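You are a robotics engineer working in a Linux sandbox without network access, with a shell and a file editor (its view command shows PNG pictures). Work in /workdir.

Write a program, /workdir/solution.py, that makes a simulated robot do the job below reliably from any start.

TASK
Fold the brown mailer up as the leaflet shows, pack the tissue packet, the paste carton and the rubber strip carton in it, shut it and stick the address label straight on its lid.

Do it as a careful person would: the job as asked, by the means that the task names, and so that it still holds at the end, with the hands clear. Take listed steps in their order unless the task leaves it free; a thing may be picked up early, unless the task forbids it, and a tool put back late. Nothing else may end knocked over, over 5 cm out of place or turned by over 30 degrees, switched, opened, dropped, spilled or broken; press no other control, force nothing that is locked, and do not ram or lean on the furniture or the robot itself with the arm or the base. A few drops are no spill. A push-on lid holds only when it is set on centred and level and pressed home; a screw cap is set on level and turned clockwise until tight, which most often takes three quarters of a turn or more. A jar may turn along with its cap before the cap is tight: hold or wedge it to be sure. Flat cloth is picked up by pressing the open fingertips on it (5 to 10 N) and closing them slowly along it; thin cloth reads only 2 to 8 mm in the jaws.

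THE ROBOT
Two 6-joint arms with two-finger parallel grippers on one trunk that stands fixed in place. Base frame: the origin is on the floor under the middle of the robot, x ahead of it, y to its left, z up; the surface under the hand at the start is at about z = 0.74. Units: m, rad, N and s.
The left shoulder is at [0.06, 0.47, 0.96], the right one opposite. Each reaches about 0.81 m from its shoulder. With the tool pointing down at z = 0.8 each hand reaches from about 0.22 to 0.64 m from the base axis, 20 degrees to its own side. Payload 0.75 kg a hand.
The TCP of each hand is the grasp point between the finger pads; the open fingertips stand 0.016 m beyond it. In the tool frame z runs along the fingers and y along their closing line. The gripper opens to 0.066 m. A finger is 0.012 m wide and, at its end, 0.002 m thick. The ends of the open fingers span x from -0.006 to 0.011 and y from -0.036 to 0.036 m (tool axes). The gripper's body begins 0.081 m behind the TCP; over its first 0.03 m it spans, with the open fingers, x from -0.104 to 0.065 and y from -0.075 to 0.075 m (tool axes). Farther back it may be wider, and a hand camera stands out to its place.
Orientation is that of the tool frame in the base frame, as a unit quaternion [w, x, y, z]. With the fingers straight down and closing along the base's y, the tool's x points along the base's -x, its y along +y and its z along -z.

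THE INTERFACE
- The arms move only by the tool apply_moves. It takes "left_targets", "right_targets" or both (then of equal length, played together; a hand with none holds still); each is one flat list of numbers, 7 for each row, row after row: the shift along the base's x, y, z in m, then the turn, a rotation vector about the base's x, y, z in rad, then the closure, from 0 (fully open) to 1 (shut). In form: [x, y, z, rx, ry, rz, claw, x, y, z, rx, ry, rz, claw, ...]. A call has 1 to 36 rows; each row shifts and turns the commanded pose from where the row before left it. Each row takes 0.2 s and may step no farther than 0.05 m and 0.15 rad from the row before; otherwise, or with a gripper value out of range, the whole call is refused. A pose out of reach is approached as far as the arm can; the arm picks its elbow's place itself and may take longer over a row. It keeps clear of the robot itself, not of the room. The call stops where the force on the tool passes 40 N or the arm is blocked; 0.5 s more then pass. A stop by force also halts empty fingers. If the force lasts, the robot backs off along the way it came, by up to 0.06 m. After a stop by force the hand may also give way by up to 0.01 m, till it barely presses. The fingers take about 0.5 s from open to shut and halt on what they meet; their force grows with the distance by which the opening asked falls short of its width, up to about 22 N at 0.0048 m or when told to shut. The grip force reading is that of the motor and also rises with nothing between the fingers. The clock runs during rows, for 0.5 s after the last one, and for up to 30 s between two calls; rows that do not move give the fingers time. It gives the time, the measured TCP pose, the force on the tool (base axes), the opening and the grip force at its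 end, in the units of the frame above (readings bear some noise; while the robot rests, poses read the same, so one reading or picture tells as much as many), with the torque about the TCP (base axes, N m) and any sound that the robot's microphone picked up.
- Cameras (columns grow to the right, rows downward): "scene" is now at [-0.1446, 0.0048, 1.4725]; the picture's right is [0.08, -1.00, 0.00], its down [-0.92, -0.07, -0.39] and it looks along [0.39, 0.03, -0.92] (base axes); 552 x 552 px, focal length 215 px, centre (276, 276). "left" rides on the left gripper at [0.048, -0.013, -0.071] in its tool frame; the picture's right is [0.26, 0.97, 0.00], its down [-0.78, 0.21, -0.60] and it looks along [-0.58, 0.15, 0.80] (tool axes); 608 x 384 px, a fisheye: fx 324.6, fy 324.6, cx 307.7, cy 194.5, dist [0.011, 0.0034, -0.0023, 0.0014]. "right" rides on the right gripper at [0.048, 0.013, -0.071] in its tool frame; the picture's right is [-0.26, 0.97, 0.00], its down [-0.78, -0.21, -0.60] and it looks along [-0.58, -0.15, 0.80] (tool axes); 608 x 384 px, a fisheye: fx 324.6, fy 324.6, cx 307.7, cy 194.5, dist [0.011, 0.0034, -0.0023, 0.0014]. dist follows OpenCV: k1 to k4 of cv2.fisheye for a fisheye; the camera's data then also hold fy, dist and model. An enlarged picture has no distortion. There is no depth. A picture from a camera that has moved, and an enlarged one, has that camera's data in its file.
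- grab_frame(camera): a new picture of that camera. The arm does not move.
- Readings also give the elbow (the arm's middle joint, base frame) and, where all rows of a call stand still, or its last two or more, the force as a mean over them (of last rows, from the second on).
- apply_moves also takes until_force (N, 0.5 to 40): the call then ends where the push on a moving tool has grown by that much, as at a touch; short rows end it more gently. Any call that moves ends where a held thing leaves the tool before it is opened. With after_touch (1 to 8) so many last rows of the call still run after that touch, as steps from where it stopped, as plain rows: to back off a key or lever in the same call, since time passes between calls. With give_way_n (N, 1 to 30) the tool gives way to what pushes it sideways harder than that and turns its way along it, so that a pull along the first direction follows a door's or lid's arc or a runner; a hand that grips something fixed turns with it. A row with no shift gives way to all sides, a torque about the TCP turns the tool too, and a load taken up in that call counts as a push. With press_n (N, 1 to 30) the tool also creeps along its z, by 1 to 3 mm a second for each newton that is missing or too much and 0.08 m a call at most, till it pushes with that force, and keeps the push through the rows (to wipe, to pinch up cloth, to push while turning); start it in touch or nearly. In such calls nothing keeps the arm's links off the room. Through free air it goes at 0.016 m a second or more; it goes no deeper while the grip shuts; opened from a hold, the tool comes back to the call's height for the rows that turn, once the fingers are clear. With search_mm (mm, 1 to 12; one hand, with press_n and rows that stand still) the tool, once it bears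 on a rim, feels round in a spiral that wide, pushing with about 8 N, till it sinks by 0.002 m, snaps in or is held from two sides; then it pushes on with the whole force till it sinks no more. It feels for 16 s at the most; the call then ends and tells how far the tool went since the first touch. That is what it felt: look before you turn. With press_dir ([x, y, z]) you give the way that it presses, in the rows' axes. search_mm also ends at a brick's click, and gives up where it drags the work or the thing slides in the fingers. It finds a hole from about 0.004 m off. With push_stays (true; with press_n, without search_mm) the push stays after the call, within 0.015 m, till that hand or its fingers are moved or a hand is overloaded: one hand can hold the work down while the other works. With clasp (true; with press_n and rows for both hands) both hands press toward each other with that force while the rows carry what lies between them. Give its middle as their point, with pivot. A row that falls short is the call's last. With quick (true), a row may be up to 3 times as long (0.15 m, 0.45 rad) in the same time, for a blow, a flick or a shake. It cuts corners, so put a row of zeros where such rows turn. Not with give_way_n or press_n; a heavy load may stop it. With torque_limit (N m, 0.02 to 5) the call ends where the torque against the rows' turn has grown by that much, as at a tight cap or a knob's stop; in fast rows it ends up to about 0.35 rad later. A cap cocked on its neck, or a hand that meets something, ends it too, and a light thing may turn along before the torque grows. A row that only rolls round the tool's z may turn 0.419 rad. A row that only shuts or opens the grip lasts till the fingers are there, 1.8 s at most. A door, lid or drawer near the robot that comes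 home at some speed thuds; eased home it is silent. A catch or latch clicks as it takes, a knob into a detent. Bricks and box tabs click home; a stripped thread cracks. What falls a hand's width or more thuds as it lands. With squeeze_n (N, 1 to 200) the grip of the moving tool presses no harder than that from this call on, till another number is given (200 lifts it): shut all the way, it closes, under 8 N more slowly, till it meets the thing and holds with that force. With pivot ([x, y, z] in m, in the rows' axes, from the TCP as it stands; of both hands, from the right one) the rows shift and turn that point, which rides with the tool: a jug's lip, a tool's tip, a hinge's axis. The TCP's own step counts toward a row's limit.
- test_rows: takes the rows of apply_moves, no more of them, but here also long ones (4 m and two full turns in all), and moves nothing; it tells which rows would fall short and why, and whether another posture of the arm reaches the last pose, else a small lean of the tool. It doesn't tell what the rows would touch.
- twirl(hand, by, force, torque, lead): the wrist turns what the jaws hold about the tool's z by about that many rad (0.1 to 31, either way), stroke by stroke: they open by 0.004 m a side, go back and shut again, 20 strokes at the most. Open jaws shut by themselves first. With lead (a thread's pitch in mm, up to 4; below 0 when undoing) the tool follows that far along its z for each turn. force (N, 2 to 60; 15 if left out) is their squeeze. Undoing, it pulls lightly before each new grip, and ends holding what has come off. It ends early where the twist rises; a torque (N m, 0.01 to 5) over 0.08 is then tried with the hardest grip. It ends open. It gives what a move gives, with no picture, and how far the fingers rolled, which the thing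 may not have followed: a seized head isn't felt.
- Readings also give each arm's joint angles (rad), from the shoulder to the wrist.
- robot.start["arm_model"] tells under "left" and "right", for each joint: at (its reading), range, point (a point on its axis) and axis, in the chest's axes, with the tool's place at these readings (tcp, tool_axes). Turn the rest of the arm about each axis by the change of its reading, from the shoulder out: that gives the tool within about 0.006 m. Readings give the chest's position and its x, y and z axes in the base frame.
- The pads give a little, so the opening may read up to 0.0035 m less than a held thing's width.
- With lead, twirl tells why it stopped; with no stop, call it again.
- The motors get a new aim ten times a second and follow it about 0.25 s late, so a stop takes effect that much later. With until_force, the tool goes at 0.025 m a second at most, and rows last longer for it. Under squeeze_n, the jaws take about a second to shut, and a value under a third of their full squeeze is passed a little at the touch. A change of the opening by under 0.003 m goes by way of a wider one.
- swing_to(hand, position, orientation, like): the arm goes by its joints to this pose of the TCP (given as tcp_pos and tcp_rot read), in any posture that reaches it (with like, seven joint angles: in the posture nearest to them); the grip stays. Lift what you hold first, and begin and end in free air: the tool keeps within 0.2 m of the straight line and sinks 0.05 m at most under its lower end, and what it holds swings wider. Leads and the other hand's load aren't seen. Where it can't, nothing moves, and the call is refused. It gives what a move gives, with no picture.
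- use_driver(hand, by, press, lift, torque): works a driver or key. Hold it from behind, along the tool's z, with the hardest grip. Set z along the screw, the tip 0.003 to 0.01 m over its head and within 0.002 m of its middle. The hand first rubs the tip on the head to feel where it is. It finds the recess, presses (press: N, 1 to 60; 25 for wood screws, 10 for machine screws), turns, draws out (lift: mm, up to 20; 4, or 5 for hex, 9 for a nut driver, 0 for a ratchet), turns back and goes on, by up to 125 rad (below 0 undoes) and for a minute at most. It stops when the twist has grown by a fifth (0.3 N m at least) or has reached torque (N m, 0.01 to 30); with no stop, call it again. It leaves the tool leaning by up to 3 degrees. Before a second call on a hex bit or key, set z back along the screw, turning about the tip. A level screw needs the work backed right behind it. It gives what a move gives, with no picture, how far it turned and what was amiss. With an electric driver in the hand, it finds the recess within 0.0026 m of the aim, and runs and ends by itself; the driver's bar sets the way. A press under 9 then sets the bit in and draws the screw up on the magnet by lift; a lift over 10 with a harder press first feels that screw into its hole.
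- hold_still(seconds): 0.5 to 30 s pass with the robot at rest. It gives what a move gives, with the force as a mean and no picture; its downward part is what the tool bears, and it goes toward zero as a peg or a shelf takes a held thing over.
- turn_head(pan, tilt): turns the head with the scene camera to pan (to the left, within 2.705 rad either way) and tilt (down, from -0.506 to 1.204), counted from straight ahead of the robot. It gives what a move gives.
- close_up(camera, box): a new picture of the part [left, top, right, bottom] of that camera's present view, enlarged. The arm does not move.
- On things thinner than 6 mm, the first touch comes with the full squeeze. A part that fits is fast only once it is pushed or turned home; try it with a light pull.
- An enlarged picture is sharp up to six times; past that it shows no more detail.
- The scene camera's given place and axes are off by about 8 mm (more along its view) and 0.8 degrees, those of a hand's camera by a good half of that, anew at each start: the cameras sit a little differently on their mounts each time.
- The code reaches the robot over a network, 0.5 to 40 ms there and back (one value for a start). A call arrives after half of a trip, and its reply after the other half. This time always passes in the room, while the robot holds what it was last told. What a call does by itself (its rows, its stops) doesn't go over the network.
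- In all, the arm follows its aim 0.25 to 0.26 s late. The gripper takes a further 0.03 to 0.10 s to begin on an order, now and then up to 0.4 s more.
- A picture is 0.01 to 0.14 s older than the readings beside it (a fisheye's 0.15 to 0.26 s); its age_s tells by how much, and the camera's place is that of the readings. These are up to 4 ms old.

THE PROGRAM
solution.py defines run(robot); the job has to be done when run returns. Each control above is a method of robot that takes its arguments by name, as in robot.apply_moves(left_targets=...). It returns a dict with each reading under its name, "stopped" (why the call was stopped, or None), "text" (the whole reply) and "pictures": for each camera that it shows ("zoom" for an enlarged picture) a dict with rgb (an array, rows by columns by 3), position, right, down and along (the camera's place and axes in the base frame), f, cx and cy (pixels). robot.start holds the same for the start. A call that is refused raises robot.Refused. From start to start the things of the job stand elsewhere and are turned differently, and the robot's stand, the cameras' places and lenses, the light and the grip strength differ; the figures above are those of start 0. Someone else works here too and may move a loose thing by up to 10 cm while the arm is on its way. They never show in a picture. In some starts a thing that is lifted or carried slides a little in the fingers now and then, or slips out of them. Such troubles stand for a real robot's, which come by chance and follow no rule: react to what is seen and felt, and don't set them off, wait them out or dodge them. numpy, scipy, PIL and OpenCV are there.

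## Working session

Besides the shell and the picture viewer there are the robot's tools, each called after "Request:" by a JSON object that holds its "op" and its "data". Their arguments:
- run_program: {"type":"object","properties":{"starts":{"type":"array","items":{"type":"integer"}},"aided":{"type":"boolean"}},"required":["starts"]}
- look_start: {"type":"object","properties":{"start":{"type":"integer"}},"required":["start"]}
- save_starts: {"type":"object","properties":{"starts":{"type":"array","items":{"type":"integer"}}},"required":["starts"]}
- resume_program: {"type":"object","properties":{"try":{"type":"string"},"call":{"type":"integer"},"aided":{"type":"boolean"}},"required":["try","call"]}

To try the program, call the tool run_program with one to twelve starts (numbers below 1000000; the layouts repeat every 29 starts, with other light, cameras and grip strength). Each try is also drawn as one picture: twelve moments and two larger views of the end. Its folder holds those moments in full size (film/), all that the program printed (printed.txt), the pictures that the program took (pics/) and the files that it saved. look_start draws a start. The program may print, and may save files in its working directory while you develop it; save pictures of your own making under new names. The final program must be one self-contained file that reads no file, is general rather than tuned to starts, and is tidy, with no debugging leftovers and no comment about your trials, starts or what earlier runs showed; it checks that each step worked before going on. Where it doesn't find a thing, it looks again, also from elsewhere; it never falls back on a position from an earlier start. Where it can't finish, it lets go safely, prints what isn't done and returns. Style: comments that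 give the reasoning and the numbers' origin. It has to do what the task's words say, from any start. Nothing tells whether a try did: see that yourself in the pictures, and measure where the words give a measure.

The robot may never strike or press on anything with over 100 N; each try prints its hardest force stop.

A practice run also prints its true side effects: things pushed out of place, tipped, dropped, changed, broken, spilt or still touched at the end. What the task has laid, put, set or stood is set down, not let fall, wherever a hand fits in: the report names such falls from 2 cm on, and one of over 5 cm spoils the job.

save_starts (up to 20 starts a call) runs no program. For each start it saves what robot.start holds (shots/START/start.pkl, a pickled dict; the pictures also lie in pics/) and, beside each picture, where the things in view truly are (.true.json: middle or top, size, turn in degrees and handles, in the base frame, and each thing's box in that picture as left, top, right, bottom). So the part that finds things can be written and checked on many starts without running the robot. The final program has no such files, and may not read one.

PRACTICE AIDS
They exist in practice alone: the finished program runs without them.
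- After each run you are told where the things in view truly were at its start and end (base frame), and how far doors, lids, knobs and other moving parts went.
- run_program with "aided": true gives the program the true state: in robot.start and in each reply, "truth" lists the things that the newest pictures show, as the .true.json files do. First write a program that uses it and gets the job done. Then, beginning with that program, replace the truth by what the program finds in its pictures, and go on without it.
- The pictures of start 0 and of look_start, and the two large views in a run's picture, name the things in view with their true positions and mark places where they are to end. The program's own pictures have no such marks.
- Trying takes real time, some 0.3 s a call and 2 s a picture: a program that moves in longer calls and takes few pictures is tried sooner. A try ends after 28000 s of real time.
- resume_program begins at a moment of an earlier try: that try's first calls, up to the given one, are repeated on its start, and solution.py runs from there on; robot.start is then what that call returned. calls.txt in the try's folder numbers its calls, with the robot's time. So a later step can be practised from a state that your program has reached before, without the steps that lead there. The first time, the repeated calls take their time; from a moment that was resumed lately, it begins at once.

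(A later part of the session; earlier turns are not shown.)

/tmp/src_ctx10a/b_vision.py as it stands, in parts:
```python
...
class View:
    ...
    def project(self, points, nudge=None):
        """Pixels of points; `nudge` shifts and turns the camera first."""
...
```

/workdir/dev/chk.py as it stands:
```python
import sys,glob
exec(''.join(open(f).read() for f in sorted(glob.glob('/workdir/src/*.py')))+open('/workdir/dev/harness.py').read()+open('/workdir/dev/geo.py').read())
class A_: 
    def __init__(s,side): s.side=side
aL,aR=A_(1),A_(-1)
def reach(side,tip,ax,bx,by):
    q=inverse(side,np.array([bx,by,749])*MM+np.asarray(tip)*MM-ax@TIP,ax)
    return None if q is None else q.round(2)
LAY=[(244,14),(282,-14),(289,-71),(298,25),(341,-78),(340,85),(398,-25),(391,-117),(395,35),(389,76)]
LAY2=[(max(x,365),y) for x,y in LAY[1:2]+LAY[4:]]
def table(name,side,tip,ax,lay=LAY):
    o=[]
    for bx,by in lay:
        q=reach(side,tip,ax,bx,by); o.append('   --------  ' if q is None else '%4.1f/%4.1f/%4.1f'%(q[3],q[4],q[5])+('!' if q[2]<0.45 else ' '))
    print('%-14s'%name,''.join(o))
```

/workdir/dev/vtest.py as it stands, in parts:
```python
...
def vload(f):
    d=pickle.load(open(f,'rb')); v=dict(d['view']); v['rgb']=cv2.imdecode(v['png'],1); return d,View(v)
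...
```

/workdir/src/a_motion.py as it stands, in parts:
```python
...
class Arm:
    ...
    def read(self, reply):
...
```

```bash
cd /workdir && cat src/h_pack.py src/i_lid.py src/j_label.py src/k_job.py
```

```text
# ---------------------------------------------------------------- packing

# name: its place in the mailer (x, y in mm), whether the jaws span its length, and how far the hand
# leans toward the robot there to fit between front wall and lid. The places leave 6 mm between the
# goods and to where wings and tuck come down.
PLACES = {"tissue packet": ((27, 0), False, 26),
          "paste carton": ((-4, 29), False, 13),
          "rubber strip carton": ((-16, -44), True, 5)}
CLEAR_Y = 255  # mm left of the blank's middle: the side flap's 214, and room for a finger at its end


class Packer(Builder):

    def room_for_fingers(self, name, axes, gap):
        """How far (mm) the open fingers stay from the other goods when they take this one."""
        at = self.goods[name]
        fingers = at.origin + np.array([axes @ [x * MM, s * (gap / 2 + 0.008), 0] for s in (1, -1) for x in (-9, 9)])
        return min([30] + [apart(other, frame, fingers).min() for other, frame in self.goods.items() if other != name])

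    def plan_move(self, name, places):
        """Hand poses to take a thing and set it down at the first of the (frame, tilt, height, lengthwise) that suits."""
        at, size = self.goods[name], GOODS[name]

        def poses(choice):
            (to, tilt, height, lengthwise), half, turned, lean = choice
            grasp = Rz(rad(90 * lengthwise + half)) @ Ry(rad(lean)) @ DOWN
            low, there = 6 + corner_drop(grasp), tilt @ to.axes @ Rz(rad(turned)) @ grasp
            # The camera sees the whole thing from 30 mm to its own side.
            return [(at(0, 0, 65) + at.axes @ grasp[:, 0] * 0.03, at.axes @ grasp), (at(0, 0, low), at.axes @ grasp),
                    (to(0, 0, 95 if height else 50), there), (to(0, 0, height or low + 0.5), there)]

        free = lambda lengthwise: self.room_for_fingers(name, at.axes @ Rz(rad(90 * lengthwise)), size[1 - lengthwise] * MM + 0.012) > 0
        choice = self.pick(self.left, [(place, half, turned, lean) for place in sorted(places, key=lambda place: not free(place[3]))
                                       for lean in (0, 15, -15, 26, -26) for half in (0, 180) for turned in (0, 180)], poses)
        return poses(choice), size[1 - choice[0][3]] * MM

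    def move_thing(self, name, places):
        hand = self.left
        for _ in range(4):
            (view, grip, over, down), width = self.plan_move(name, places)
            self.go(self.travel(hand, *view, OPENING), within=0.003)
            # It may have been moved meanwhile; if only a little, the hand can go on from here.
            was = self.goods[name]
            self.spot(name)
            at = self.goods[name]
            if np.linalg.norm(at.origin - was.origin) < 0.012 and abs(wrap(at.yaw - was.yaw)) < 0.15:
                break
        else:
            raise Failed(f"the {name} doesn't stay in one place")
        tip, axes = at(was.local(grip[0])), at.axes @ was.axes.T @ grip[1]
        gap = min(OPENING, width + 0.01 + np.clip(self.room_for_fingers(name, axes, width + 0.01), 0, 7) * 2 * MM)
        self.go(Path(hand).to(tip + EZ * 0.02, axes, gap))
        self.go(Path(hand).to(tip, speed=0.05), within=0.0015)
        self.play(Path(hand).to(gap=width - 0.002, steps=5).to(gap=width - 0.008).wait(2).by(EZ * 0.02, speed=0.05), free=True)
        self.carried = name
        self.check_grip(width)
        balls = [[*(TIP + axes.T @ at.axes @ [x * MM, 0, 0]), 0.016] for x in np.linspace(-0.4, 0.4, 5) * GOODS[name][0]]
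        self.go(self.travel(hand, *over, carries=balls), within=0.0015)
        self.check_grip(width)
        self.note("over " + name)
        self.go(Path(hand).to(*down, speed=0.05), within=0.002)
        self.play(Path(hand).to(gap=width + 0.004, steps=4).wait(2).by(-down[1][:, 2] * 0.03, speed=0.05).to(over[0]), free=True)
        self.carried = None

    def check_grip(self, width):
        # The pads' give makes the opening read up to 3.5 mm less than the thing's width.
        if not width - 0.0055 < self.left.width < width + 0.004:
            name, self.carried = self.carried, None
            raise Blocked(f"the {name} isn't in the fingers")

    def in_the_way(self, name):
        return name in self.goods and self.blank.local(footprint(name, self.goods[name]))[:, 1].min() < CLEAR_Y

    def set_aside(self, name):
        """Move a thing that lies where the flaps and hands must go to a free part of the mat."""
        spots = []
        for x in range(-80, 231, 15):
            for y in range(280, 411, 15):
                for yaw in (0, np.pi / 2):
                    to = Frame(*self.blank(x, y, 0)[:2], self.blank.yaw + yaw)
                    edge = footprint(name, to)
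                    low, high = self.blank.local(edge).min(0), self.blank.local(edge).max(0)
                    if low[0] > -100 and high[0] < 245 and low[1] > CLEAR_Y + 8 and high[1] < 425 and to.origin[0] > 0.3:
                        room = min([32] + [apart(other, frame, edge).min() for other, frame in self.goods.items() if other != name])
                        spots.append((np.linalg.norm(to.origin - self.goods[name].origin) - room * 0.03, to))
        spots.sort(key=lambda spot: spot[0])
        self.move_thing(name, [(to, np.eye(3), 0, lengthwise) for _, to in spots[:12:3] for lengthwise in (False, True)[:1 + (GOODS[name][0] < 55)]])

    def pack(self, name):
        B, (place, lengthwise, toward) = self.box, PLACES[name]
        tilt = B.axes @ Rx(rad(-8 * lengthwise)) @ Ry(rad(-toward)) @ B.axes.T
        # Any lower, the fingers' thick parts would meet the walls; the things sink the last 12 mm.
        self.move_thing(name, [(Frame(*B(*place, 0)[:2], B.yaw + np.pi / 2), tilt, 21 + 3 * lengthwise, lengthwise)])


# ---------------------------------------------------------------- the lid

class Closer(Packer):

    def grip_tuck(self, arm):
        """Pinch the tuck by its side edge; gives the hand's pose and push for any angle of the tuck."""
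        B, s, rest = self.box, arm.side, self.angles.get("tuck", 0)

        def pose(angle, out, roll):
            R, t = folded("tuck", {**self.angles, "tuck": angle})
            along = R @ [-np.cos(rad(out)), -s * np.sin(rad(out)), 0]
            return B(R @ [229, 60 * s, CARD / 2] + t), B.axes @ aim(along, R @ EZ * roll), 0, -EZ * 3

        how = self.pick(arm, [(out, roll) for out in (70, 80, 60) for roll in (s, -s)],
                        lambda c: [pose(angle, *c) for angle in ((rest, 55, 112) if rest < 45 else (rest,))])
        tip, axes = pose(rest, *how)[:2]
        self.go(self.travel(arm, tip - axes[:, 2] * 0.035, axes, 0.04).to(tip), within=0.002)
        self.play(Path(arm).to(gap=0.003, steps=5).to(gap=0).wait(2).to(push=-EZ * 3))
        return lambda angle: pose(angle, *how)

    def leave_tuck(self, arm):
        self.play(Path(arm).to(push=0).to(gap=0.025).wait(2).by(-arm.goal_axes[:, 2] * 0.04), free=True)

    def fold_wing(self, s, top):
        """One finger pushes a wing round its crease; the other, behind the lid, lets the jaws set how far."""
        B, hand = self.box, self.arm_on(s)
        wing, rest = hand.name + " wing", self.angles.get(hand.name + " wing", 0)
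        inward = B.axes @ folded("lid", self.angles)[0] @ EZ

        def pose(angle, ahead, pitch):
            R, t = folded(wing, {**self.angles, wing: angle})
            axes = B.axes @ side_on(s, ahead, pitch)
            gap = max(0, 36 * np.sin(rad(angle)) + CARD + np.interp(angle, [-10, 20, 125, 150], [0, 7, 7, 0])) * MM
            tip = B(R @ [158, 118 * s, np.interp(angle, [40, 130], [-2.5, 0])] + t) - finger(axes, gap, inward)
            return tip, axes, gap, B.axes @ R @ EZ * np.interp(angle, [rest, rest + 16, 130, 150], [0, 2, 2, 0])

        how = self.pick(hand, [(ahead, pitch) for pitch in (25, 15, 35) for ahead in (0, 5, -5)],
                        lambda c: [pose(angle, *c) for angle in (rest - 22, 60, 100, top)])
        push = lambda angle: pose(angle, *how)
        tip, axes, gap, _ = push(rest - 22)
        self.go(self.travel(hand, tip - axes[:, 2] * 0.03, axes, gap).to(tip), within=0.002)
        self.sweep(hand, push, rest - 22, top, 5)
        self.dwell(5)
        self.sweep(hand, push, top, 82, 10, loaded=False)
        self.angles[wing] = 94
        self.play(Path(hand).by(-axes[:, 2] * 0.02), free=True)

    def open_wings(self):
        """Sides whose wing would land on the side wall: it has 1.4 mm to spare when square."""
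        return [arm.side for arm in self.arms if self.angles.get(arm.name + " wing", 0) < 90.5]

    def fold_flaps(self):
        """One hand folds the tuck, or holds the lid by it, while the other folds its wing."""
        s = (self.open_wings() or [1])[0]
        holder, rest = self.arm_on(-s), self.angles.get("tuck", 0)
        tuck = self.grip_tuck(holder)
        if rest < 45:
            # No farther than the lid's closing will bend it, for its spring is what holds the lid shut.
            self.sweep(holder, tuck, rest, 110, 4)
            self.dwell(4)
            self.sweep(holder, tuck, 110, 55, 5)
            self.angles["tuck"] = 55
        if self.open_wings():
            # A wing rests 0.64 degrees farther for each degree more that it was bent.
            rest = self.angles.get(self.arm_on(s).name + " wing", 0)
            self.fold_wing(s, 160 + (95 - rest) / 0.64 if rest > 80 else 160)
        self.leave_tuck(holder)

    def shut_lid(self):
        """One fingertip bends the tuck in and draws the lid down by it, while the other rides on the lid and presses it home."""
        B, tucker, presser = self.box, self.left, self.right
        back, rest = self.angles["back"], self.angles["tuck"]
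        start = self.angles.get("lid", 0) + back - 90

        def bent(k):
            # From k = 46 on, k is the lid's angle from upright; its stiff crease has stood the back wall up by then.
            # At 111 degrees the tuck's end passes 6 to 11 mm inside the front wall, which it does with the lid at 55.
            lid, wall = np.interp(k, [0, 46, 100], [start - 3, 46, 100]), np.interp(k, [3, 16], [back, 90])
            return {"back": wall, "lid": lid + 90 - wall, "tuck": np.interp(k, [0, 9, 28, 46], [rest - 13, rest + 16, 94, 111])}

        def on_tuck(k, first, last, pitch):
            # The fingertip stops above the front wall, and the tuck slides on past it.
            R, t = folded("tuck", bent(min(k, 61)))
            axes = B.axes @ side_on(1, np.interp(bent(k)["lid"], [5, 50], [first, last]), pitch)
            return B(R @ [229, 0, -2.5] + t), axes, 0, B.axes @ R @ [0.3, 0, 1] * np.interp(k, [3, 15, 45], [0, 1.8, 2.8])

        def on_lid(k, follow, pitch):
            R, t = folded("lid", bent(k))
            axes = B.axes @ Ry(rad(follow * (90 - bent(k)["lid"]))) @ side_on(-1, 0, pitch)
            return (B(R @ [157, -25, np.interp(k, [20, 36], [-11, -5])] + t), axes, 0,
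                    B.axes @ R @ EZ * np.interp(k, [30, 42, 60, 85], [0, 2, 3, 8]))

        tuck = self.pick(tucker, [(first, last, pitch) for pitch in (60, 65, 70) for first in (15, 30) for last in (50, 60, 70)],
                         lambda c: [on_tuck(k, *c) for k in (0, 25, 45, 61)])
        ride = self.pick(presser, [(follow, pitch) for pitch in (30, 35) for follow in (0.8, 1, 0.6)],
                         lambda c: [on_lid(k, *c) for k in (20, 40, 65, 90)])
        tip, axes = on_tuck(0, *tuck)[:2]
        self.go(self.travel(tucker, tip - axes[:, 2] * 0.02, axes, 0).to(tip), within=0.002)
        self.sweep(tucker, lambda k: on_tuck(k, *tuck), 0, 20, 1.5)
        self.angles.update(bent(20))
        self.go(self.travel(presser, *on_lid(20, *ride)[:2], 0), within=0.002)
        for a, b in ((20, 46), (46, 73)):
            paths = Path(tucker), Path(presser)
            for k in np.arange(a, b) + 1:
                paths[0].to(*on_tuck(k, *tuck), steps=1)
                paths[1].to(*on_lid(k, *ride), steps=1)
            self.play(*paths)
        self.play(Path(tucker).to(push=0).by(B.axes @ [-0.03, 0.02, 0.015], speed=0.05), free=True)
        self.sweep(presser, lambda k: on_lid(k, *ride), 73, 92, 2)
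        self.dwell(8)
        self.angles.update(bent(90), tuck=90)
        self.let_go(presser, 0.03)


# ---------------------------------------------------------------- the label

LABEL_PLACE = 1.5, -20  # its middle on the lid, as the leaflet's view from above shows it
LID_Z = 61
PINCH = -16, -30        # on its overhanging corner, clear of the feeder's peeling plate


class Labeller(Closer):

    def label_hand(self, frame, pitch):
        """Jaws one over the other, from the right and turned away from the plate; the label bends only along its length."""
        return frame.axes @ Rx(rad(-pitch)) @ side_on(-1, 16, 0) @ Rz(np.pi / 2)

    def take_label(self):
        hand = self.right
        self.find_label()
        if self.label is None:
            raise Failed("there is no label on the feeder")
        for _ in range(4):
            was = self.label
            self.go(self.travel(hand, was(PINCH[0] - 5, PINCH[1] - 40, LABEL_Z + 45), self.label_hand(was, 25), 0.05), within=0.002)
            self.spot_label()
            if np.linalg.norm(self.label.origin - was.origin) < 0.012:
                break
        tip, axes = self.label(*PINCH, LABEL_Z), self.label_hand(self.label, 10)
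        self.go(Path(hand).to(tip - axes[:, 2] * 0.03, axes, 0.02))
        self.go(Path(hand).to(tip, speed=0.04))
        self.play(Path(hand).to(gap=0.003, steps=5).to(gap=0).wait(3))
        if hand.width > 0.002:
            raise Blocked("the fingers caught the feeder with the label")
        # Lifted by one end, it peels off with under 1 N.
        self.play(Path(hand).by(self.label.axes @ [0, 0.006, 0.026], speed=0.015).by(self.label.axes @ [-0.015, 0.005, 0.025], speed=0.04), free=True)
        self.carried = "label"

    def dab(self, y, stay=False):
        B, hand = self.box, self.left
        self.go(self.travel(hand, B(LABEL_PLACE[0], y, 72), B.axes @ leaning(1, 30), 0), within=0.002)
        self.play(Path(hand).to(B(LABEL_PLACE[0], y, 60), speed=0.025).to(push=-EZ * 5).wait(4))
        if not stay:
            self.play(Path(hand).to(push=0).by(EZ * 0.012), free=True)

    def stick_label(self):
        """Lay the label on from its free end, hold it down, and slide the finger out from under its glue."""
        B, hand, (x, y) = self.box, self.right, LABEL_PLACE
        # Held at 22 degrees it hangs at 27, its free end 6 mm short of where it will lie and 30 mm under the fingers.
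        tip, axes = B(x + PINCH[0], y + PINCH[1] + 7, 103), self.label_hand(B, 22)
        self.go(self.travel(hand, tip, axes, carries=[[0, 0, z, 0.025] for z in (0.04, 0.07)]))
        hangs = self.find_white(Frame(*B(x, y, 0)[:2], B.yaw), 50, 94, rad(-27))
        if hangs is None:
            raise Blocked("the label isn't in the fingers")
        spin = Rz(B.yaw - hangs.yaw)
        tip = B(x, y + 2, 0) + spin @ (hand.pose()[0] - hangs.origin)
        self.go(Path(hand).to(tip, spin @ axes, speed=0.05))
        self.play(Path(hand).by(-EZ * 0.014, speed=0.02).by(B.axes @ [0, -0.004, -0.013], speed=0.015).by(B.axes @ [0, -0.002, -0.01], speed=0.015))
        for along in (31, 19, 7):
            self.dab(y + along)
        self.dab(y - 6, stay=True)
        self.play(Path(hand).by(EZ * 0.003, gap=0.008, steps=4).wait(2).by(B.axes @ [0, -0.015, 0.002], speed=0.015)
                  .by(B.axes @ [0, -0.03, 0.02]), free=True)
        self.carried = None
        self.play(Path(self.left).to(push=0).by(EZ * 0.012), free=True)
        self.park(hand)
        for along in (-19, -31):
            self.dab(y + along)

    def labelled(self):
        return self.find_white(self.box, 70, LID_Z) is not None


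# ---------------------------------------------------------------- the job

class Job(Labeller):

    def get_clear(self):
        """After a mishap: end any push, let go, and draw both hands straight back."""
        for arm in self.arms:
            arm.let_be()
            if arm.goal[2] < 0.95:
                path = Path(arm).to(gap=min(OPENING, arm.width + 0.012)).wait(2)
                tip = arm.goal - arm.goal_axes[:, 2] * 0.04 + EZ * 0.01
                with suppress(Failed):
                    self.play(path.to(tip if arm.ease(tip, arm.goal_axes) > 0 else arm.goal + EZ * 0.04, speed=0.05))
                arm.let_be()
        self.carried = None

    def achieve(self, what, done, step, survey=None, tries=4):
        """Do a step, look, and do it again for as long as the look shows it undone."""
        for attempt in range(tries + 1):
            if done():
                return
            if attempt == tries:
                raise Failed(what)
            try:
                step()
            except Failed as mishap:
                print(f"{what}: {mishap}")
                self.get_clear()
            self.look()
            if survey:
                survey()

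    def work(self):
        angle = lambda panel: self.angles.get(panel, 0)
        self.calibrate()
        self.find_leaflet()
        self.find_label()
        self.find_goods()
        for name in GOODS:
            self.achieve(f"moving the {name} out of the way", lambda: not self.in_the_way(name), lambda: self.set_aside(name), self.find_goods)
        self.mark("aside")
        wing = self.roles()[1].name + " wing"
        self.achieve("folding the back wall up", lambda: angle("back") > 70,
                     lambda: self.raise_back() if angle(wing) > 10 or angle("back") > 8 else self.crease_wing(), tries=7)
        self.mark("back")
        self.achieve("folding the front wall up", lambda: angle("front") > 70, self.raise_front)
        self.mark("walls")
        for hand in self.arms:
            self.achieve(f"folding the {hand.name} ears in", lambda: not self.open_ears(hand.side), lambda: self.fold_ears(hand.side))
        self.mark("ears")
        for hand in self.arms:
            self.achieve(f"folding the {hand.name} side wall", lambda: min(angle(f"{hand.name} {part}") for part in ("outer", "top", "inner")) > 75,
                         lambda: self.fold_side(hand.side))
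            self.mark(hand.name)
        self.find_goods()
        for name in GOODS:
            self.achieve(f"packing the {name}", lambda: name not in self.goods, lambda: self.pack(name), self.find_goods)
        self.mark("packed")
        self.achieve("folding the lid's tuck and wings", lambda: angle("tuck") > 45 and not self.open_wings(), self.fold_flaps)
        self.mark("flaps")
        self.achieve("shutting the lid", lambda: angle("back") + angle("lid") > 173, self.shut_lid)
        self.mark("shut")
        self.achieve("sticking the label on", self.labelled, lambda: (self.take_label(), self.stick_label()))
```

```bash
cd /workdir && cat dev/harness.py dev/e8.py dev/e1.py; cat build.sh last.sh
```

```text
"""Dev only: call counting, checkpoints for resume_program, truth printing."""
import pickle, glob, os, time
from PIL import Image
np.set_printoptions(precision=1, suppress=True, linewidth=200)
class Counted:
    def __init__(s, robot, n=0):
        s._r=robot; s.n=n; s.start=robot.start; s.Refused=robot.Refused; s.truth={}; s.t=0; s.strict=True; s.note(robot.start)
    def note(s,r):
        for t in r.get('truth',[]) or []: s.truth[t['name']]=dict(t,n=s.n)
        s.t=r.get('t',s.t)
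    def __getattr__(s,k):
        f=getattr(s._r,k)
        def g(**kw):
            r=f(**kw); s.n+=1; s.note(r)
            if r.get('stopped'):
                print('   STOP',s.n,r['stopped'][11:70])
                if s.strict: raise SystemExit
            for l in r.get('text','').split('\n'):
                if 'sound' in l.lower() or 'click' in l.lower(): print('   SOUND',s.n,l[:150])
            if k=='apply_moves' and ('short' in r['text'] or 'reach' in r['text']): print('   TEXT',s.n,[l for l in r['text'].split('\n') if 'short' in l or 'reach' in l][0][:200])
            return r
        return g
def ckpt(c,name):
    c.take(c.robot.hold_still(seconds=0.5))
    rb=c.robot; c.robot=None
    pickle.dump((rb.n,{k:(v if not isinstance(v,(Arm,tuple)) or k=='head' else None) for k,v in c.__dict__.items() if k not in('left','right','arms')},c.left.__dict__,c.right.__dict__),open(f'ck_{name}.pkl','wb')) if False else None
    import io
    class P(pickle.Pickler):
        def reducer_override(s,o):
            if isinstance(o,type) and globals().get(o.__name__) is o and o.__module__==Arm.__module__: return eval,("__import__('builtins')._G[%r]"%o.__name__,)
            return NotImplemented
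    with open(f'ck_{name}.pkl','wb') as f: P(f).dump((rb.n,c))
    c.robot=rb; print(f'<{name} {rb.n}>',end='')
def restore(robot,run,name,cls=None):
    import builtins; builtins._G=globals()
    n,c=pickle.load(open(glob.glob(f'/workdir/runs/{run}*/ck_{name}.pkl')[0],'rb'))
    if cls: c.__class__=cls
    if not hasattr(c,'angles'): c.angles={}
    c.robot=Counted(robot,n); c.take(robot.start)
    for a in c.arms:
        if not hasattr(a,'push'): a.push=np.zeros(3); a.loaded_q=a.goal_q.copy()
    return c
SHORT={'front wall':'F','back wall':'B','lid':'Lid','tuck flap':'Tk','left front ear':'lfe','right front ear':'rfe','left back ear':'lbe','right back ear':'rbe','left outer wall':'lo','left wall top':'lt','left inner wall':'li','right outer wall':'ro','right wall top':'rt','right inner wall':'ri','left lid wing':'lw','right lid wing':'rw'}
SEEN={}
def state(c):
    T=c.robot.truth; out=[]
    for k,v in SHORT.items():
        t=T.get('brown mailer '+k)
        if t and t['n']>=c.robot.n-1 and abs(t['now']-SEEN.get(k,0))>1.5: SEEN[k]=t['now']; out.append(f"{v}={t['now']:.0f}")
    m=T.get('brown mailer')
    if m: out.append('box%s yaw%.0f tilt%s'%(c.blank.local(np.array(m['centre'])).round(1),m['yaw']+90,m['tilt']))
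    return ' '.join(out)
def show(c,tag,hands=(),save=True):
    v=c.scene_view(c.box([[-110,160,0],[-110,-160,0],[130,0,150]])); k=len(glob.glob('s_*.png'))
    Image.fromarray(v.rgb).save(f's_{k:02d}_{tag}.png')
    print(tag,'|',state(c),'|',' '.join('%s tip%s err%s w%.1f'%(a.name[0],c.box.local(a.pose()[0]),a.error()/MM,a.width/MM) for a in c.arms if a.goal[2]<0.96))
    for a in hands: Image.fromarray(c.picture(a.name).rgb).save(f's_{k:02d}_{tag}_{a.name[0]}.png')
    return v
def sync_truth(c):
    c.picture('scene'); m=c.robot.truth['brown mailer']; c.box=Frame(*(np.array(m['centre'][:2])+c.truth_off),rad(m['yaw']+90))
def lean(a,out,ahead=0,roll=0):
    return Rx(rad(-out*a.side))@Ry(rad(ahead))@Rz(rad(roll*a.side))@DOWN
def ang(c,k):
    t=c.robot.truth.get('brown mailer '+{v:n for n,v in SHORT.items()}[k])
    return t['now'] if t and t['n']>=c.robot.n-1 else np.nan
def Fest(a): return a.felt()
def zoom(c,a,p,tag,half=32):
    v=View(c.robot.grab_frame(camera=a.name)['pictures'][a.name]) if not hasattr(c,'_hv') else c._hv
    c._hv=v; v.place,v.axes=camera_pose(a,a.q+a.offset); at=np.clip(v.project(np.asarray(p)),half,v.size-half)
    z=c.picture(a.name,[*(at-half),*(at+half)]); Image.fromarray(z.rgb).save(f"s_{len(glob.glob('s_*.png')):02d}_{tag}.png")
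def tsync(c):
    c.picture('scene'); m=c.robot.truth['brown mailer']
    if not hasattr(c,'truth_off'): c.truth_off=np.array([0.003,-0.005])
    c.box=Frame(*(np.array(m['centre'][:2])+c.truth_off),rad(m['yaw']+90)); return c.box

LONG={'front':'F','back':'B','lid':'Lid','tuck':'Tk',**{f'{n} {k}':n[0]+v for n in('left','right') for k,v in(('front ear','fe'),('back ear','be'),('outer','o'),('top','t'),('inner','i'),('wing','w'))}}
TOP=[globals()[k] for k in('Job','Labeller','Closer','Packer','Builder','Folder') if k in globals()][0]
class Dev(TOP):
    leaflet=None; clicks=0
    def look(c,*arms,tag='look'):
        c.park(*arms); c.picture('scene'); m=c.robot.truth['brown mailer']
        if not hasattr(c,'truth_off'): c.truth_off=c.blank.origin[:2]-np.array(getattr(c,'truth0',[0.341,-0.026]))
        c.box=Frame(*(np.array(m['centre'][:2])+c.truth_off),rad(m['yaw']+90))
        if not hasattr(c,'angles'): c.angles={}
        for k,v in LONG.items():
            t=c.robot.truth.get('brown mailer '+{v:n for n,v in SHORT.items()}[v])
            if t: c.angles[k]=t['now']
        if np.isfinite(backang(c)): c.angles['back']=backang(c)
        print(tag,' '.join('%s=%.0f'%(LONG[k],v) for k,v in c.angles.items() if abs(v)>0.6),state(c).split('box')[-1])
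        c.goods={}
        for k in GOODS:
            t=c.robot.truth.get(k)
            if t: c.goods[k]=Frame(*(np.array(t['centre'][:2])+c.truth_off),rad(t['yaw']))
        if m['tilt']>5: raise SystemExit
    def play(c,*p,**k):
        r=Folder.play(c,*p,**k)
        if getattr(c,"talk",0)>bool(k.get("free")) or max(np.linalg.norm(q.arm.error()) for q in p)>0.018: print('    ',' '.join('%s %s F%s'%(q.arm.name[0],c.box.local(q.arm.pose()[0]),q.arm.felt()) for q in p),state(c))
        return r
    def route(c,arm,*k):
        cl=c.room(arm).clearance(*arm_balls(arm.side,k[1]+arm.offset,k[2]))
        if cl<-0.001: print('    END CLEARANCE',arm.name,round(cl,3))
        t0=time.process_time(); w=Folder.route(c,arm,*k)
        if len(w)>2 and getattr(c,'talk',0): print('    route',arm.name,len(w),'%.1fs'%(time.process_time()-t0))
        return w
def begin(robot):
    c=Dev(Counted(robot)); c.calibrate()
    c.truth0=c.robot.truth['brown mailer']['centre'][:2]
    if c.truth0[0]<0.26: c.leaflet=Frame(*c.blank(360,0,0)[:2])
    elif c.truth0[0]<0.29: c.leaflet=Frame(*c.blank(295,0,0)[:2])
    print('blank',c.blank.origin/MM,c.truth0); return c
def backang(c,n0=None):
    """Back wall's angle from where lid, wings or tuck are (the wall itself is often hidden from the truth list)."""
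    T=c.robot.truth; m=T['brown mailer']; F=Frame(*m['centre'][:2],rad(m['yaw']+90)); n0=n0 or c.robot.n-1
    t=T.get('brown mailer back wall')
    if t and t['n']>=n0: return t['now']
    A={k:T['brown mailer '+{v:n for n,v in SHORT.items()}[v]]['now'] for k,v in LONG.items() if 'brown mailer '+{v:n for n,v in SHORT.items()}[v] in T}
    for k,pn,at in(('lid','lid',151.3),('tuck flap','tuck',223.5),('right lid wing','right wing',151),('left lid wing','left wing',151)):
        t=T.get('brown mailer '+k)
        if t and t['n']>=n0:
            p=F.local(np.array(t['centre'])); m=on_panel(pn,{**A,'back':0},[at,0 if 'wing' not in k else 106*(1 if 'left' in k else -1),1.3])
            return np.degrees(np.arctan2(p[2]-1.3,p[0]-47.5)-np.arctan2(m[2]-1.3,m[0]-47.5))
    return np.nan

def goods(c):
    c.picture('scene')
    for k in GOODS:
        t=c.robot.truth[k]; print('  ',k[:6],c.box.local(np.array(t['centre'])+[*c.truth_off,0]),t['yaw'],'tilt',t.get('tilt'),'' if t['n']>=c.robot.n-1 else 'stale')

def vdata(v): return dict(png=cv2.imencode('.png',v.rgb)[1],position=v.place,right=v.axes[:,0],down=v.axes[:,1],along=v.axes[:,2],f=v.f[0],fy=v.f[1],cx=v.centre[0]+.5,cy=v.centre[1]+.5,dist=v.dist)
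def fr(f): return None if f is None else (*f.origin[:2],f.yaw)
def log(c,kind,v,**kw):
    pickle.dump(dict(kind=kind,view=vdata(v),n=c.robot.n,box=fr(c.box),blank=fr(c.blank),angles=dict(c.angles),goods={k:fr(f) for k,f in c.goods.items()},label=fr(c.label),arms=[(a.q+a.offset,a.width) for a in c.arms],truth=c.robot.truth,off=c.truth_off,**kw),open('d_%03d_%s.pkl'%(c.robot.n,kind),'wb'))
def extent(c):
    P=np.concatenate([on_panel(k,c.angles,[[*p,0] for p in v[3]]) for k,v in PANELS.items()])
    return c.box(np.concatenate([P+[25*i,25*j,0] for i in(1,-1) for j in(1,-1)]))
def tframe(c,name,add=0):
    t=c.robot.truth[name]; return Frame(*(np.array(t['centre'][:2])+c.truth_off),rad(t['yaw']+add))
def true_angles(T,n0):
    A={}; m=T['brown mailer']; F=Frame(*m['centre'][:2],rad(m['yaw']+90))
    for k,s in LONG.items():
        t=T.get('brown mailer '+{v:n for n,v in SHORT.items()}[s])
        if t and t['n']>=n0: A[k]=t['now']
    for w,sg in(('front',-1),('back',1)):
        for side in('left','right'):
            t=T.get(f'brown mailer {side} {w} ear')
            if w not in A and t and t['n']>=n0:
                p=F.local(np.array(t['pivot'])); A[w]=np.degrees(np.arctan2(p[2]-1.3,sg*p[0]-47.5))
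    return A
class Aided(TOP):
    """Real vision; the truth is only printed beside it, and pictures are logged."""
    said={}; seen={}; leaflet=None; clicks=0; carried=None; label=None; goods={}; truth_off=np.zeros(2)
    def scene_view(c,p): c.v=TOP.scene_view(c,p); return c.v
    def hand_view(c,a): c.v=TOP.hand_view(c,a); return c.v
    def log(c,kind,**kw): log(c,kind,c.v,**kw)
    def __getstate__(c): return {k:v for k,v in c.__dict__.items() if k!='v'}
    def calibrate(c):
        TOP.calibrate(c); print('blank',c.blank.origin[:2]/MM,'misfit %.1f'%np.linalg.norm(c.misfit.reshape(-1,6),axis=1).max(),[len(v) for v in c.sights.values()],[a.mount_fit for a in c.arms])
        if c.robot.truth: c.truth0=c.robot.truth['brown mailer']['centre'][:2]; c.truth_off=c.blank.origin[:2]-np.array(c.truth0)
    def look(c,*arms):
        was=dict(box=fr(c.box),angles=dict(c.angles),seen=dict(c.seen))
        try: TOP.look(c,*arms)
        finally:
            n0=c.robot.n; T={}; d=''
            if c.robot.truth:
                c.picture('scene'); T=true_angles(c.robot.truth,n0); m=c.robot.truth['brown mailer']; F=tframe(c,'brown mailer',90); e=F.local(c.box.origin)[:2]
                if np.linalg.norm(e)>3 or abs(F.yaw-c.box.yaw)>0.025: d='d%s%.1f'%(e,np.degrees(c.box.yaw-F.yaw))
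                if m['tilt']>2: d+=' TILT%d'%m['tilt']
            c.log('look',n0=n0,was=was)
            wrong=lambda k:abs(T.get(k,c.angles[k])-c.angles[k])>(2 if 'wing' in k and c.angles[k]>60 else 6); new=lambda k:abs(c.angles[k]-c.said.get(k,0))>4
            print(' L%d'%n0,' '.join('%s=%.0f'%(LONG[k],v)+('/%.0f'%T[k] if wrong(k) else '') for k,v in c.angles.items() if new(k) or wrong(k)),'(%.0f %.0f %.0f)'%(*c.box.origin[:2]/MM,np.degrees(c.box.yaw)),d,'q%.2f'%c.evidence if c.evidence<0.75 else '')
            c.said={k:v if new(k) else c.said.get(k,0) for k,v in c.angles.items()}
    def off(c,k,f,add=0,tol=5):
        if c.robot.truth.get(k,{'n':-9})['n']>=c.robot.n-3:
            F=tframe(c,k,add); e=F.local(f.origin)[:2]; a=(np.degrees(f.yaw-F.yaw)+90)%180-90
            if np.linalg.norm(e)>tol or abs(a)>3: print('   off',k[:6],e,'%.0f'%a)
    def find_goods(c):
        c.log('goods') if False else None; v=[]; sv=c.scene_view
        c.scene_view=lambda p:(v.append(sv(p)),v[-1])[1]
        try: TOP.find_goods(c)
        finally: del c.scene_view; log(c,'goods',v[0])
        for k,f in c.goods.items(): c.off(k,f,tol=9)
    def spot(c,name):
        try: TOP.spot(c,name)
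        finally: c.log('spot',name=name)
        c.off(name,c.goods[name],tol=8)
    def note(c,tag): pass
    def find_white(c,*a):
        f=TOP.find_white(c,*a); c.log('white',args=(fr(a[0]),*a[1:])); 
        if f is not None: c.off('address label',f,90,8 if a[2]==LABEL_Z else 3)
        if a[2]!=LABEL_Z or c.lastwhite[1]<0.7: print('   white z%d %.0f %.2f'%(a[2],*c.lastwhite),'' if f is None else '%s %.1f'%(c.box.local(f.origin)[:2],np.degrees(f.yaw-c.box.yaw)))
        return f
    def spot_label(c):
        try: TOP.spot_label(c)
        finally: c.log('spotlabel')
        c.off('address label',c.label,90,8)
    def settle(c,*arms,**k):
        e0=[a.error()/MM for a in arms]; ok=TOP.settle(c,*arms,**k)
        if not ok: print('   UNSETTLED',c.robot.n,*['%s at%s e0%s e%s'%(a.name[0],c.box.local(a.goal),e,a.error()/MM) for a,e in zip(arms,e0)])
        return ok
    def route(c,arm,*k):
        cl=c.room(arm).clearance(*arm_balls(arm.side,k[1]+arm.offset,k[2]))
        if cl<-0.003: print('    END CLEARANCE',c.robot.n,arm.name,round(cl,3))
        return TOP.route(c,arm,*k)
    def mark(c,name):
        if name=='packed' and c.robot.truth:
            c.picture('scene'); print('  ',*['%s%s%.0f/%s'%(k[0],c.box.local(tframe(c,k).origin)[:2],np.degrees(tframe(c,k).yaw-c.box.yaw)%180,c.robot.truth[k]['tilt']) for k in GOODS])
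        ckpt(c,name)
    def achieve(c,what,done,step,survey=None,tries=4): return TOP.achieve(c,what,done,step,survey,tries-1)
class Trace(Aided):
    """Prints hands and truth after every call while c.talk is set."""
    talk=0; pics=()
    def play(c,*p,**k):
        try: return Aided.play(c,*p,**k)
        finally:
            if c.talk:
                T=c.robot.truth; A=true_angles(T,c.robot.n); F=tframe(c,'brown mailer',90); o=''
                for n,v in A.items():
                    if abs(v-SEEN.get(n,0))>1.9: SEEN[n]=v; o+=' %s=%.0f'%(LONG[n],v)
                b=np.r_[c.box.local(F.origin)[:2],np.degrees(F.yaw-c.box.yaw)]
                if abs(b-SEEN.get('box',0)).max()>1: SEEN['box']=b; o+=' box%s'%b.round()
                if T['brown mailer']['tilt']>1: o+=' tilt%d'%T['brown mailer']['tilt']
                print(c.robot.n,*['%s%s w%.0f F%s'%(q.arm.name[0],c.box.local(q.arm.pose()[0]).round(),q.arm.width/MM,q.arm.felt().round()) for q in p],o)
                for a in c.pics: Image.fromarray((c.picture(a) if a!='scene' else c.view_of(c.box,130,40)).rgb).save(f"s_{len(glob.glob('s_*.png')):02d}_{c.robot.n}.png")
np.set_printoptions(formatter={'float_kind':lambda v:('%.1f'%v).replace('.0','') if abs(v)>=.05 else '0'})
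def run(robot):
    c=Aided(Counted(robot)); c.robot.strict=False
    try: c.work()
    except Failed as e: print('NOT DONE',e)
    finally: open('full.txt','w').write('')
class T(Trace):
    def stand_back(c,a):
        if a is c.right: Trace.stand_back(c,a)
    def over_flap(self, s, turned):
        B, out = self.box, np.interp(turned, [175, 240, 268], [21, -2, 5])
        axes = B.axes @ leaning(s, out, np.interp(turned, [170, 250], [12, 30]))
        at, push = self.on_flap(s, turned)
        gap = max(0, np.interp(turned, [160, 180], [100, 95.5]) - at[1] * s) / np.cos(rad(out)) * MM * (turned > 100)
        return B(at) - finger(axes, gap, -EY * s), axes, gap, B.axes @ push
    def roll_side(c,s):
        B,hand=c.box,c.arm_on(s)
        roll, start = lambda turned: c.over_flap(s, turned), c.angles[hand.name + " outer"] - 20
        tip, axes = roll(start)[:2]
        c.go(c.travel(hand, tip + B.axes @ [0, 0.022 * s, 0.04], axes, 0).by(B.axes @ [0, -0.012 * s, -0.035]).to(tip), within=0.003)
        c.talk=1
        c.sweep(hand, roll, start, 205, 4)
        c.sweep(hand, roll, 205, 268, 4)
        c.seat_tab(s); c.talk=0
    def seat_tab(self, s):
        B, hand = self.box, self.arm_on(s)
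        tilt = lambda out: B.axes @ leaning(s, out, 30)
        self.clicks = 0
        self.play(Path(hand).to(gap=0).wait(3))
        for _ in range(5):
            at=hand.pose()[0]
            if hand.width < 0.011:
                self.play(Path(hand).to(at, gap=hand.width-0.0005, push=0).wait(3))
                if self.clicks: break
                self.play(Path(hand).to(axes=tilt(6),steps=3).to(gap=0).wait(3))
                self.play(Path(hand).to(hand.pose()[0], push=-EZ * 8).to(axes=tilt(-8), steps=6).wait(2))
            else:
                self.play(Path(hand).to(at, gap=hand.width+0.002, push=0).wait(2).to(B(5,B.local(at)[1],12),tilt(-5),steps=4).wait(1))
                self.play(Path(hand).to(gap=0).wait(3))
                self.play(Path(hand).to(axes=tilt(6),steps=5).wait(2))
            if self.clicks:
                break
        self.angles.update({f"{hand.name} {part}": 90 for part in ("outer", "top", "inner")})
        self.play(Path(hand).to(push=0).to(B(5, 89.5 * s, 22), B.axes @ leaning(s, 0, 30), 0.03).wait(2).to(B(-12, 89.5 * s, 72)), free=True)
        self.talk=0
        self.go(Path(hand).to(B(0, 87 * s, 70), B.axes @ leaning(s, 8, 22), 0))
        self.play(Path(hand).to(B(0, 87 * s, 62), speed=0.02).to(push=-EZ * 12).wait(2))
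        self.let_go(hand, 0.02)
def run(robot):
    c=restore(robot,'082_start10','ears',T); c.robot.strict=False
    c.fold_side(1); c.look()
    if c.clicks: c.fold_side(-1); c.look()
#!/bin/bash
# ./build.sh [dev script]  -> solution.py
cd /workdir
if [ -n "$1" ]; then cat src/*.py dev/harness.py "$1" > solution.py; else cat src/*.py > solution.py; fi
python3 -m py_compile solution.py
#!/bin/bash
# montage of the last run's s_*.png (optional: glob, cols, width)
cd /workdir; rm -f my/a.png; R=${R:-$(ls -d runs/* | tail -1)}; python3 mont.py my/a.png ${2:-4} ${3:-350} $(eval ls $R/s_${1:-*}.png)
```

```bash
cd /workdir && cat dev/dry.py; cat /tmp/p5.py; cat dev/offl.py dev/vtest.py; ls runs | tail -12; ls runs/082_start7 | head -40
```

```text
"""Dev only: kinematic dry run of the steps over layouts; reports reach, keep-out and clearance of fixed things / other hand."""
exec(open('/workdir/dev/chk.py').read())
import inspect, collections
LAYS={0:(244,14),7:(282,-14),17:(289,-71),18:(298,25),1:(341,-78),10:(340,85),13:(341,-26),2:(398,-25),14:(391,-117),23:(395,35),27:(389,76)}
class NoRobot:
    def __getattr__(s,k): return lambda **kw:None
def fake_arm(name):
    a=Arm.__new__(Arm); a.name=name; a.side=1 if name=='left' else -1; a.offset=np.zeros(6); a.gap=a.width=0.066
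    a.q=inverse(a.side,np.array([0.27,0.43*a.side,0.97])-(Rx(rad(-15*a.side))@DOWN)@TIP,Rx(rad(-15*a.side))@DOWN); a.let_be(); a.mount=nominal_mount(a.side); return a
class Dry(TOP):
    def __init__(c,lay,x=None,yaw=0):
        c.robot=NoRobot(); c.left,c.right=c.arms=fake_arm('left'),fake_arm('right'); c.angles={}; c.lay=lay; c.stopped=None
        X,Y=LAYS[lay]; c.blank=Frame(X*MM,Y*MM); c.box=Frame(max(X,x or 0)*MM,Y*MM,rad(yaw)); c.bad={}; c.rows=0
        c.fixed={k:v for k,v in room(X).items() if k!='mat'}
        c.foot={0:360,7:295,17:300}.get(lay,275); c.leaflet=Frame((X+c.foot)*MM,Y*MM)
        c.fixed['leaf']=_pts(np.array([[x+0.25*z,y,z] for x in(c.foot,c.foot+60) for y in(-330,330) for z in(-9,300)],float),999)
    def take(c,r): pass
    def settle(c,*a,**k): return True
    def look(c,*arms,**k): c.park(*arms)
    def note(c,key,val,txt=''):
        f=[x for x in inspect.stack(0) if x.function not in('note','play','go','arc','sweep','hold','let_go','<module>','park','dry','<lambda>','look')]
        key=(f[0].function+':%d'%f[0].lineno if f else '?',key)
        if key not in c.bad or val<c.bad[key][0]: c.bad[key]=(val,txt)
    def play(c,*paths,free=False,**o):
        n=max(len(p) for p in paths); c.rows+=n+5.5*(1+n//34)
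        for p in paths: p.wait(n-len(p))
        for k in range(n):
            for p in paths:
                a=p.arm; tip,ax,gap,push=p[k]; q=a.joints(tip,ax,a.q)
                if q is None: c.note(a.name[0]+' REACH',-1,str(c.box.local(tip))); continue
                a.q=q; a.gap=a.width=gap; a.let_be(); a.push=push
                e=a.ease(tip,ax)
                if e<0.33: c.note(a.name[0]+' ease',round(e,2),'q'+str(q)+' x%.0f'%(min([1]+[b[0] for b in tip+(BULK-TIP)@ax.T if b[2]<0.9])/MM))
            if k%3==0 or k==n-1:
                H=[hand_at(a.side,c.blank.local(a.goal),a.goal_axes,round(a.gap/MM/6)*6) for a in c.arms]
                for p in paths:
                    h=H[p.arm is c.right]
                    bx=box_at({LONG[m]:v for m,v in c.angles.items()}); hb=hand_at(p.arm.side,c.box.local(p.arm.goal),c.box.axes.T@p.arm.goal_axes,round(p.arm.gap/MM/6)*6)
                    for s in (near({m:v for m,v in hb.items() if m[0]!='f'},bx,4),near(h,c.fixed,6),near(h,H[p.arm is c.left],8),near({m:v for m,v in h.items() if m[0]!='f'},{'mat':MATB},6)):
                        if s: w=s.split()[0]; c.note(p.arm.name[0]+' '+w.split(':')[0],int(w.split(':')[1]))
        return True
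MATB=_pts(_box((-400,400),(-600,600),(-50,0)),999)
def dry(steps,lays=LAYS,**kw):
    for lay in lays:
        c=Dry(lay,**kw)
        try: steps(c)
        except Failed as e:
            import traceback; print(lay,'FAILED',e,[f.name for f in traceback.extract_tb(e.__traceback__)][2:])
        print(lay,'%.0fs'%(c.rows*0.2),'; '.join('%s %s=%s %s'%(*k,*v) for k,v in c.bad.items()))

def lay_goods(c,lay):
    import json
    T={}
    for f in glob.glob(f'/workdir/shots/{lay}/pics/*.true.json'):
        d=json.load(open(f))
        for t in (d if isinstance(d,list) else d['things']): T[t['name']]=t
    c.goods={k:Frame(*T[k]['centre'][:2],rad(T[k]['yaw'])) for k in GOODS}
def built(c):
    c.angles.update({'front':89,'back':84,**{f'{a} {b}':90 for a in('left','right') for b in('front ear','back ear','outer','top','inner')}})
    c.box=Frame(0.395,c.blank.origin[1]+np.clip(0.06-c.blank.origin[1],0,0.045))
exec(open('/workdir/dev/dry.py').read())
Dry.goods={}; Dry.label=None; Dry.carried=None
_p=Dry.pick
def pk(c,a,ch,p): r=_p(c,a,ch,p); print('  ',r if not any(isinstance(v,np.ndarray) for v in r) else '',end=''); return r
Dry.pick=pk
def steps(c):
    c.box=Frame(max(c.box.origin[0],0.385),c.box.origin[1],rad(YAW*c.roles()[0])); c.angles['back']=83
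    c.raise_front(); c.look()
for YAW in (0,): dry(steps,[0,17,1,10,13,14,23,27])
"""Dev only: load a checkpoint offline; play() just follows the paths."""
exec(open('/workdir/solution.py').read())
import builtins; builtins._G=globals()
class Off(Aided):
    def play(c,*paths,free=False,**o):
        n=max(len(p) for p in paths)
        for p in paths: p.wait(n-len(p))
        c.played.append(paths)
        for p in paths:
            a=p.arm; p.qs=[]
            for tip,ax,gap,push in p:
                q=a.joints(tip,ax,a.q); a.q=q; a.gap=a.width=gap; a.let_be(); a.push=push; p.qs.append(q)
    def settle(c,*a,**k): return True
    def take(c,r): pass
    def dwell(c,s): pass
    def look(c,*a): c.park(*a)
def load(run,name):
    n,c=pickle.load(open(glob.glob(f'/workdir/runs/{run}*/ck_{name}.pkl')[0],'rb')); c.__class__=Off; c.played=[]; return c
def rows(c,p,sel=slice(None)):
    R=c.room(p.arm)
    for k,(st,q) in list(enumerate(zip(p,p.qs)))[sel]:
        print(k+1,p.arm.name[0],c.box.local(st[0]),'z',c.box.axes.T@st[1][:,2],'q',q,'cl %.0f'%(R.clearance(*arm_balls(p.arm.side,q+p.arm.offset,hand_balls(p.arm.side,st[2])))/MM))
exec(open('/workdir/solution.py').read())
import sys
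def vload(f):
    d=pickle.load(open(f,'rb')); v=dict(d['view']); v['rgb']=cv2.imdecode(v['png'],1); return d,View(v)
def true_of(d):
    T=d['truth']; n0=d.get('n0',d['n']-1); A={}; m=T['brown mailer']; F=Frame(*m['centre'][:2],rad(m['yaw']+90))
    for k,s in LONG.items():
        t=T.get('brown mailer '+{v:n for n,v in SHORT.items()}[s])
        if t and t['n']>=n0: A[k]=t['now']
    for w,sg in(('front',-1),('back',1)):
        for side in('left','right'):
            t=T.get(f'brown mailer {side} {w} ear')
            if w not in A and t and t['n']>=n0:
                p=F.local(np.array(t['pivot'])); A[w]=np.degrees(np.arctan2(p[2]-1.3,sg*p[0]-47.5)) ; A['~'+w]=1
    return Frame(*(F.origin[:2]+d['off']),F.yaw),A
def draw(v,shape,poses,k=2,col=(255,0,255)):
    im=cv2.resize(v.rgb,None,fx=k,fy=k,interpolation=cv2.INTER_CUBIC); ch=shape.seen(poses,v.place)
    for p in v.project(shape.placed(poses,ch,shape.points)): cv2.circle(im,tuple(int(round(((u+.5)*k-.5)*8)) for u in p),8,col,-1,cv2.LINE_AA,3)
    return im
def one(f,pic=False):
    d,v=vload(f); t0=time.process_time(); o=Outlines(v,True); d.update(d.get('was',{})); box,A,q=fit_mailer(o,Frame(*d['box']),d['angles'],d.get('seen',d['angles']),24,12); F,T=true_of(d)
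    print(f.split('runs/')[1][:-9],'q%.2f'%q,'d',F.local(box.origin)[:2],'%.1f'%np.degrees(box.yaw-F.yaw),' '.join('%s=%.0f/%s'%(LONG[k],a,('%.0f'%T[k]+'~'*('~'+k in T)) if k in T else 'e%.0f'%d['angles'].get(k,0)) for k,a in A.items() if abs(a-T.get(k,d['angles'].get(k,0)))>3),'%.0fs'%(time.process_time()-t0),flush=True)
    return draw(v,MAILER,mailer_poses(box,A)) if pic else None
if __name__=='__main__' and len(sys.argv)>1:
    fs=sorted(f for a in sys.argv[2:] for f in glob.glob(f'/workdir/runs/{a}_look.pkl')); ims=[one(f,sys.argv[1]=='p') for f in fs]
    if sys.argv[1]=='p': cv2.imwrite('/workdir/my/a.png',np.hstack([i[150:1000] for i in ims])[...,::-1])
079_start7
080_start14
081_start14
082_start0
082_start10
082_start14
082_start23
082_start27
082_start7
083_start10
084_start10
085_start10
calls.txt
ck_aside.pkl
ck_back.pkl
ck_ears.pkl
ck_walls.pkl
d_034_white.pkl
d_038_goods.pkl
d_041_spot.pkl
d_053_look.pkl
d_057_goods.pkl
d_060_spot.pkl
d_074_look.pkl
d_078_goods.pkl
d_100_look.pkl
d_113_look.pkl
d_136_look.pkl
d_153_look.pkl
d_177_look.pkl
d_186_look.pkl
d_196_look.pkl
d_206_look.pkl
d_218_look.pkl
d_226_look.pkl
d_236_look.pkl
d_241_look.pkl
d_251_look.pkl
d_255_look.pkl
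d_268_look.pkl
d_281_look.pkl
d_301_look.pkl
d_324_look.pkl
d_331_look.pkl
d_344_look.pkl
d_350_look.pkl
d_360_look.pkl
film
film.png
full.txt
pics
printed.txt
```

```bash
cd /workdir && cp -r src /tmp/src_ctx11a && cat runs/082_start7/printed.txt | head -60; ls runs/082_start7/pics | head -8; sed -n '100,112p' runs/082_start7/calls.txt | cut -c1-250
```

```text
blank [284.8 -14.1] misfit 5.3 [7, 8] [80, 80]
 L52 F=51/-1 (284 -14 -0)  
 L73 F=51/-1 (284 -14 -0)  
<aside 79> L99 F=50/1 rfe=-4 rw=16 (285 -14 -0)  
   STOP 107 row 10 (right hand): the force on the tool passed its limit
folding the back wall up: stopped in row 10 (right hand): the force on the tool passed its limit at 40 N
 L112 F=50/1 (285 -14 -0)  
 L135 F=57 B=46 lbe=4 (386 -10 -5)  q0.61
 L152 B=84 lbe=-3 rfe=0 rbe=-5 (388 -9 -7)  q0.73
<back 154> L176 F=88 B=74 lfe=-14 rfe=-15 (391 -9 -6)  
<walls 178>   UNSETTLED 182 r at[-48. -48.  44.] e0[  1.9 -15.4   3.5] e[-2.3 -4.1 -4.3]
folding the left ears in: a hand met something on its way
 L185  (391 -9 -6)  
 L195 F=92 (396 -18 -4)  q0.69
 L205 lfe=92 (398 -21 -6)  q0.69
 L217 B=69 lbe=86 (401 -21 -6)  
 L225  (390 -17 -5)  q0.68
   UNSETTLED 230 r at[ -71.9 -109.4   23.2] e0[-3.8 -9.2  2.6] e[-8.7 -6.1 -8.6]
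folding the right ears in: a hand met something on its way
 L235 rfe=-10 (397 -14 -2)  
 L240  (396 -14 -2)  q0.69
   UNSETTLED 245 r at[ -70.9 -111.    22.8] e0[ -2.6 -10.5   3.1] e[-4.6 -3.9 -4.6]
folding the right ears in: a hand met something on its way
 L250 lw=4 (400 -12 -0)  
 L254  (401 -12 -0)  q0.68
 L267 Tk=5 rfe=93 (401 -12 -0)  q0.67
 L280 F=88 B=78 rbe=83 rw=21 (402 -11 1)  
<ears 282> L300 lo=48 rfe=94/85 (396 -13 -1)  q0.61
   STOP 308 row 31 (left hand): the held thing left the tool; the comma
 L323 F=76 lbe=81 lt=77/49 li=33/68 rfe=93/74 rw=-3 (403 -2 0)  
 L330 F=91 lfe=105 rfe=93/75 (400 -4 0)  q0.59
   STOP 338 row 10 (left hand): the force on the tool passed its limit 
folding the left side wall: stopped in row 10 (left hand): the force on the tool passed its limit at 40 N
 L343 B=83 lw=-0 lt=79/52 li=33/67 rfe=75 (403 -4 1)  
 L349 li=38 rbe=88 (402 -5 1)  q0.60
   STOP 354 row 12 (left hand): the force on the tool passed its limit 
folding the left side wall: stopped in row 12 (left hand): the force on the tool passed its limit at 40 N
 L359 lt=70/53 li=43/65 rbe=83 (401 -6 1)  
NOT DONE folding the left side wall
000_left.json
000_left.png
000_right.json
000_right.png
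000_scene.json
000_scene.png
003_scene.json
003_scene.png
100 175.1 s grab_frame
101 180.3 s apply_moves
102 181.6 s apply_moves
103 182.9 s apply_moves
104 184.2 s apply_moves
105 186.6 s apply_moves
106 194.3 s apply_moves
107 196.8 s apply_moves
108 199.5 s apply_moves
109 202.2 s apply_moves
110 207.0 s apply_moves
111 213.2 s apply_moves
112 213.2 s close_up
```

```bash
cd /workdir && ./build.sh dev/e8.py && cat > /tmp/v1.py <<'E'
exec(open('/workdir/dev/vtest.py').read().split("if __name__")[0])
ims=[]
for f in ['082_start7/d_053_look','082_start0/d_'+sorted(glob.glob('/workdir/runs/082_start0/d_*_goods.pkl'))[0].split('d_')[-1][:-4]]:
    d,v=vload(f'/workdir/runs/{f}.pkl'); im=v.rgb.copy()
    for x,col in((0.177,(255,0,0)),(0.157,(0,255,0)),(0.137,(0,0,255))):
        for y in np.arange(-0.4,0.41,0.05):
            p=v.project(np.array([x,y,0.89])); cv2.circle(im,tuple(int(u) for u in p),2,col,-1)
    ims.append(im)
Image.fromarray(np.hstack(ims)).save('/workdir/my/a.png')
E
python3 /tmp/v1.py
```

```text
(no output)
```

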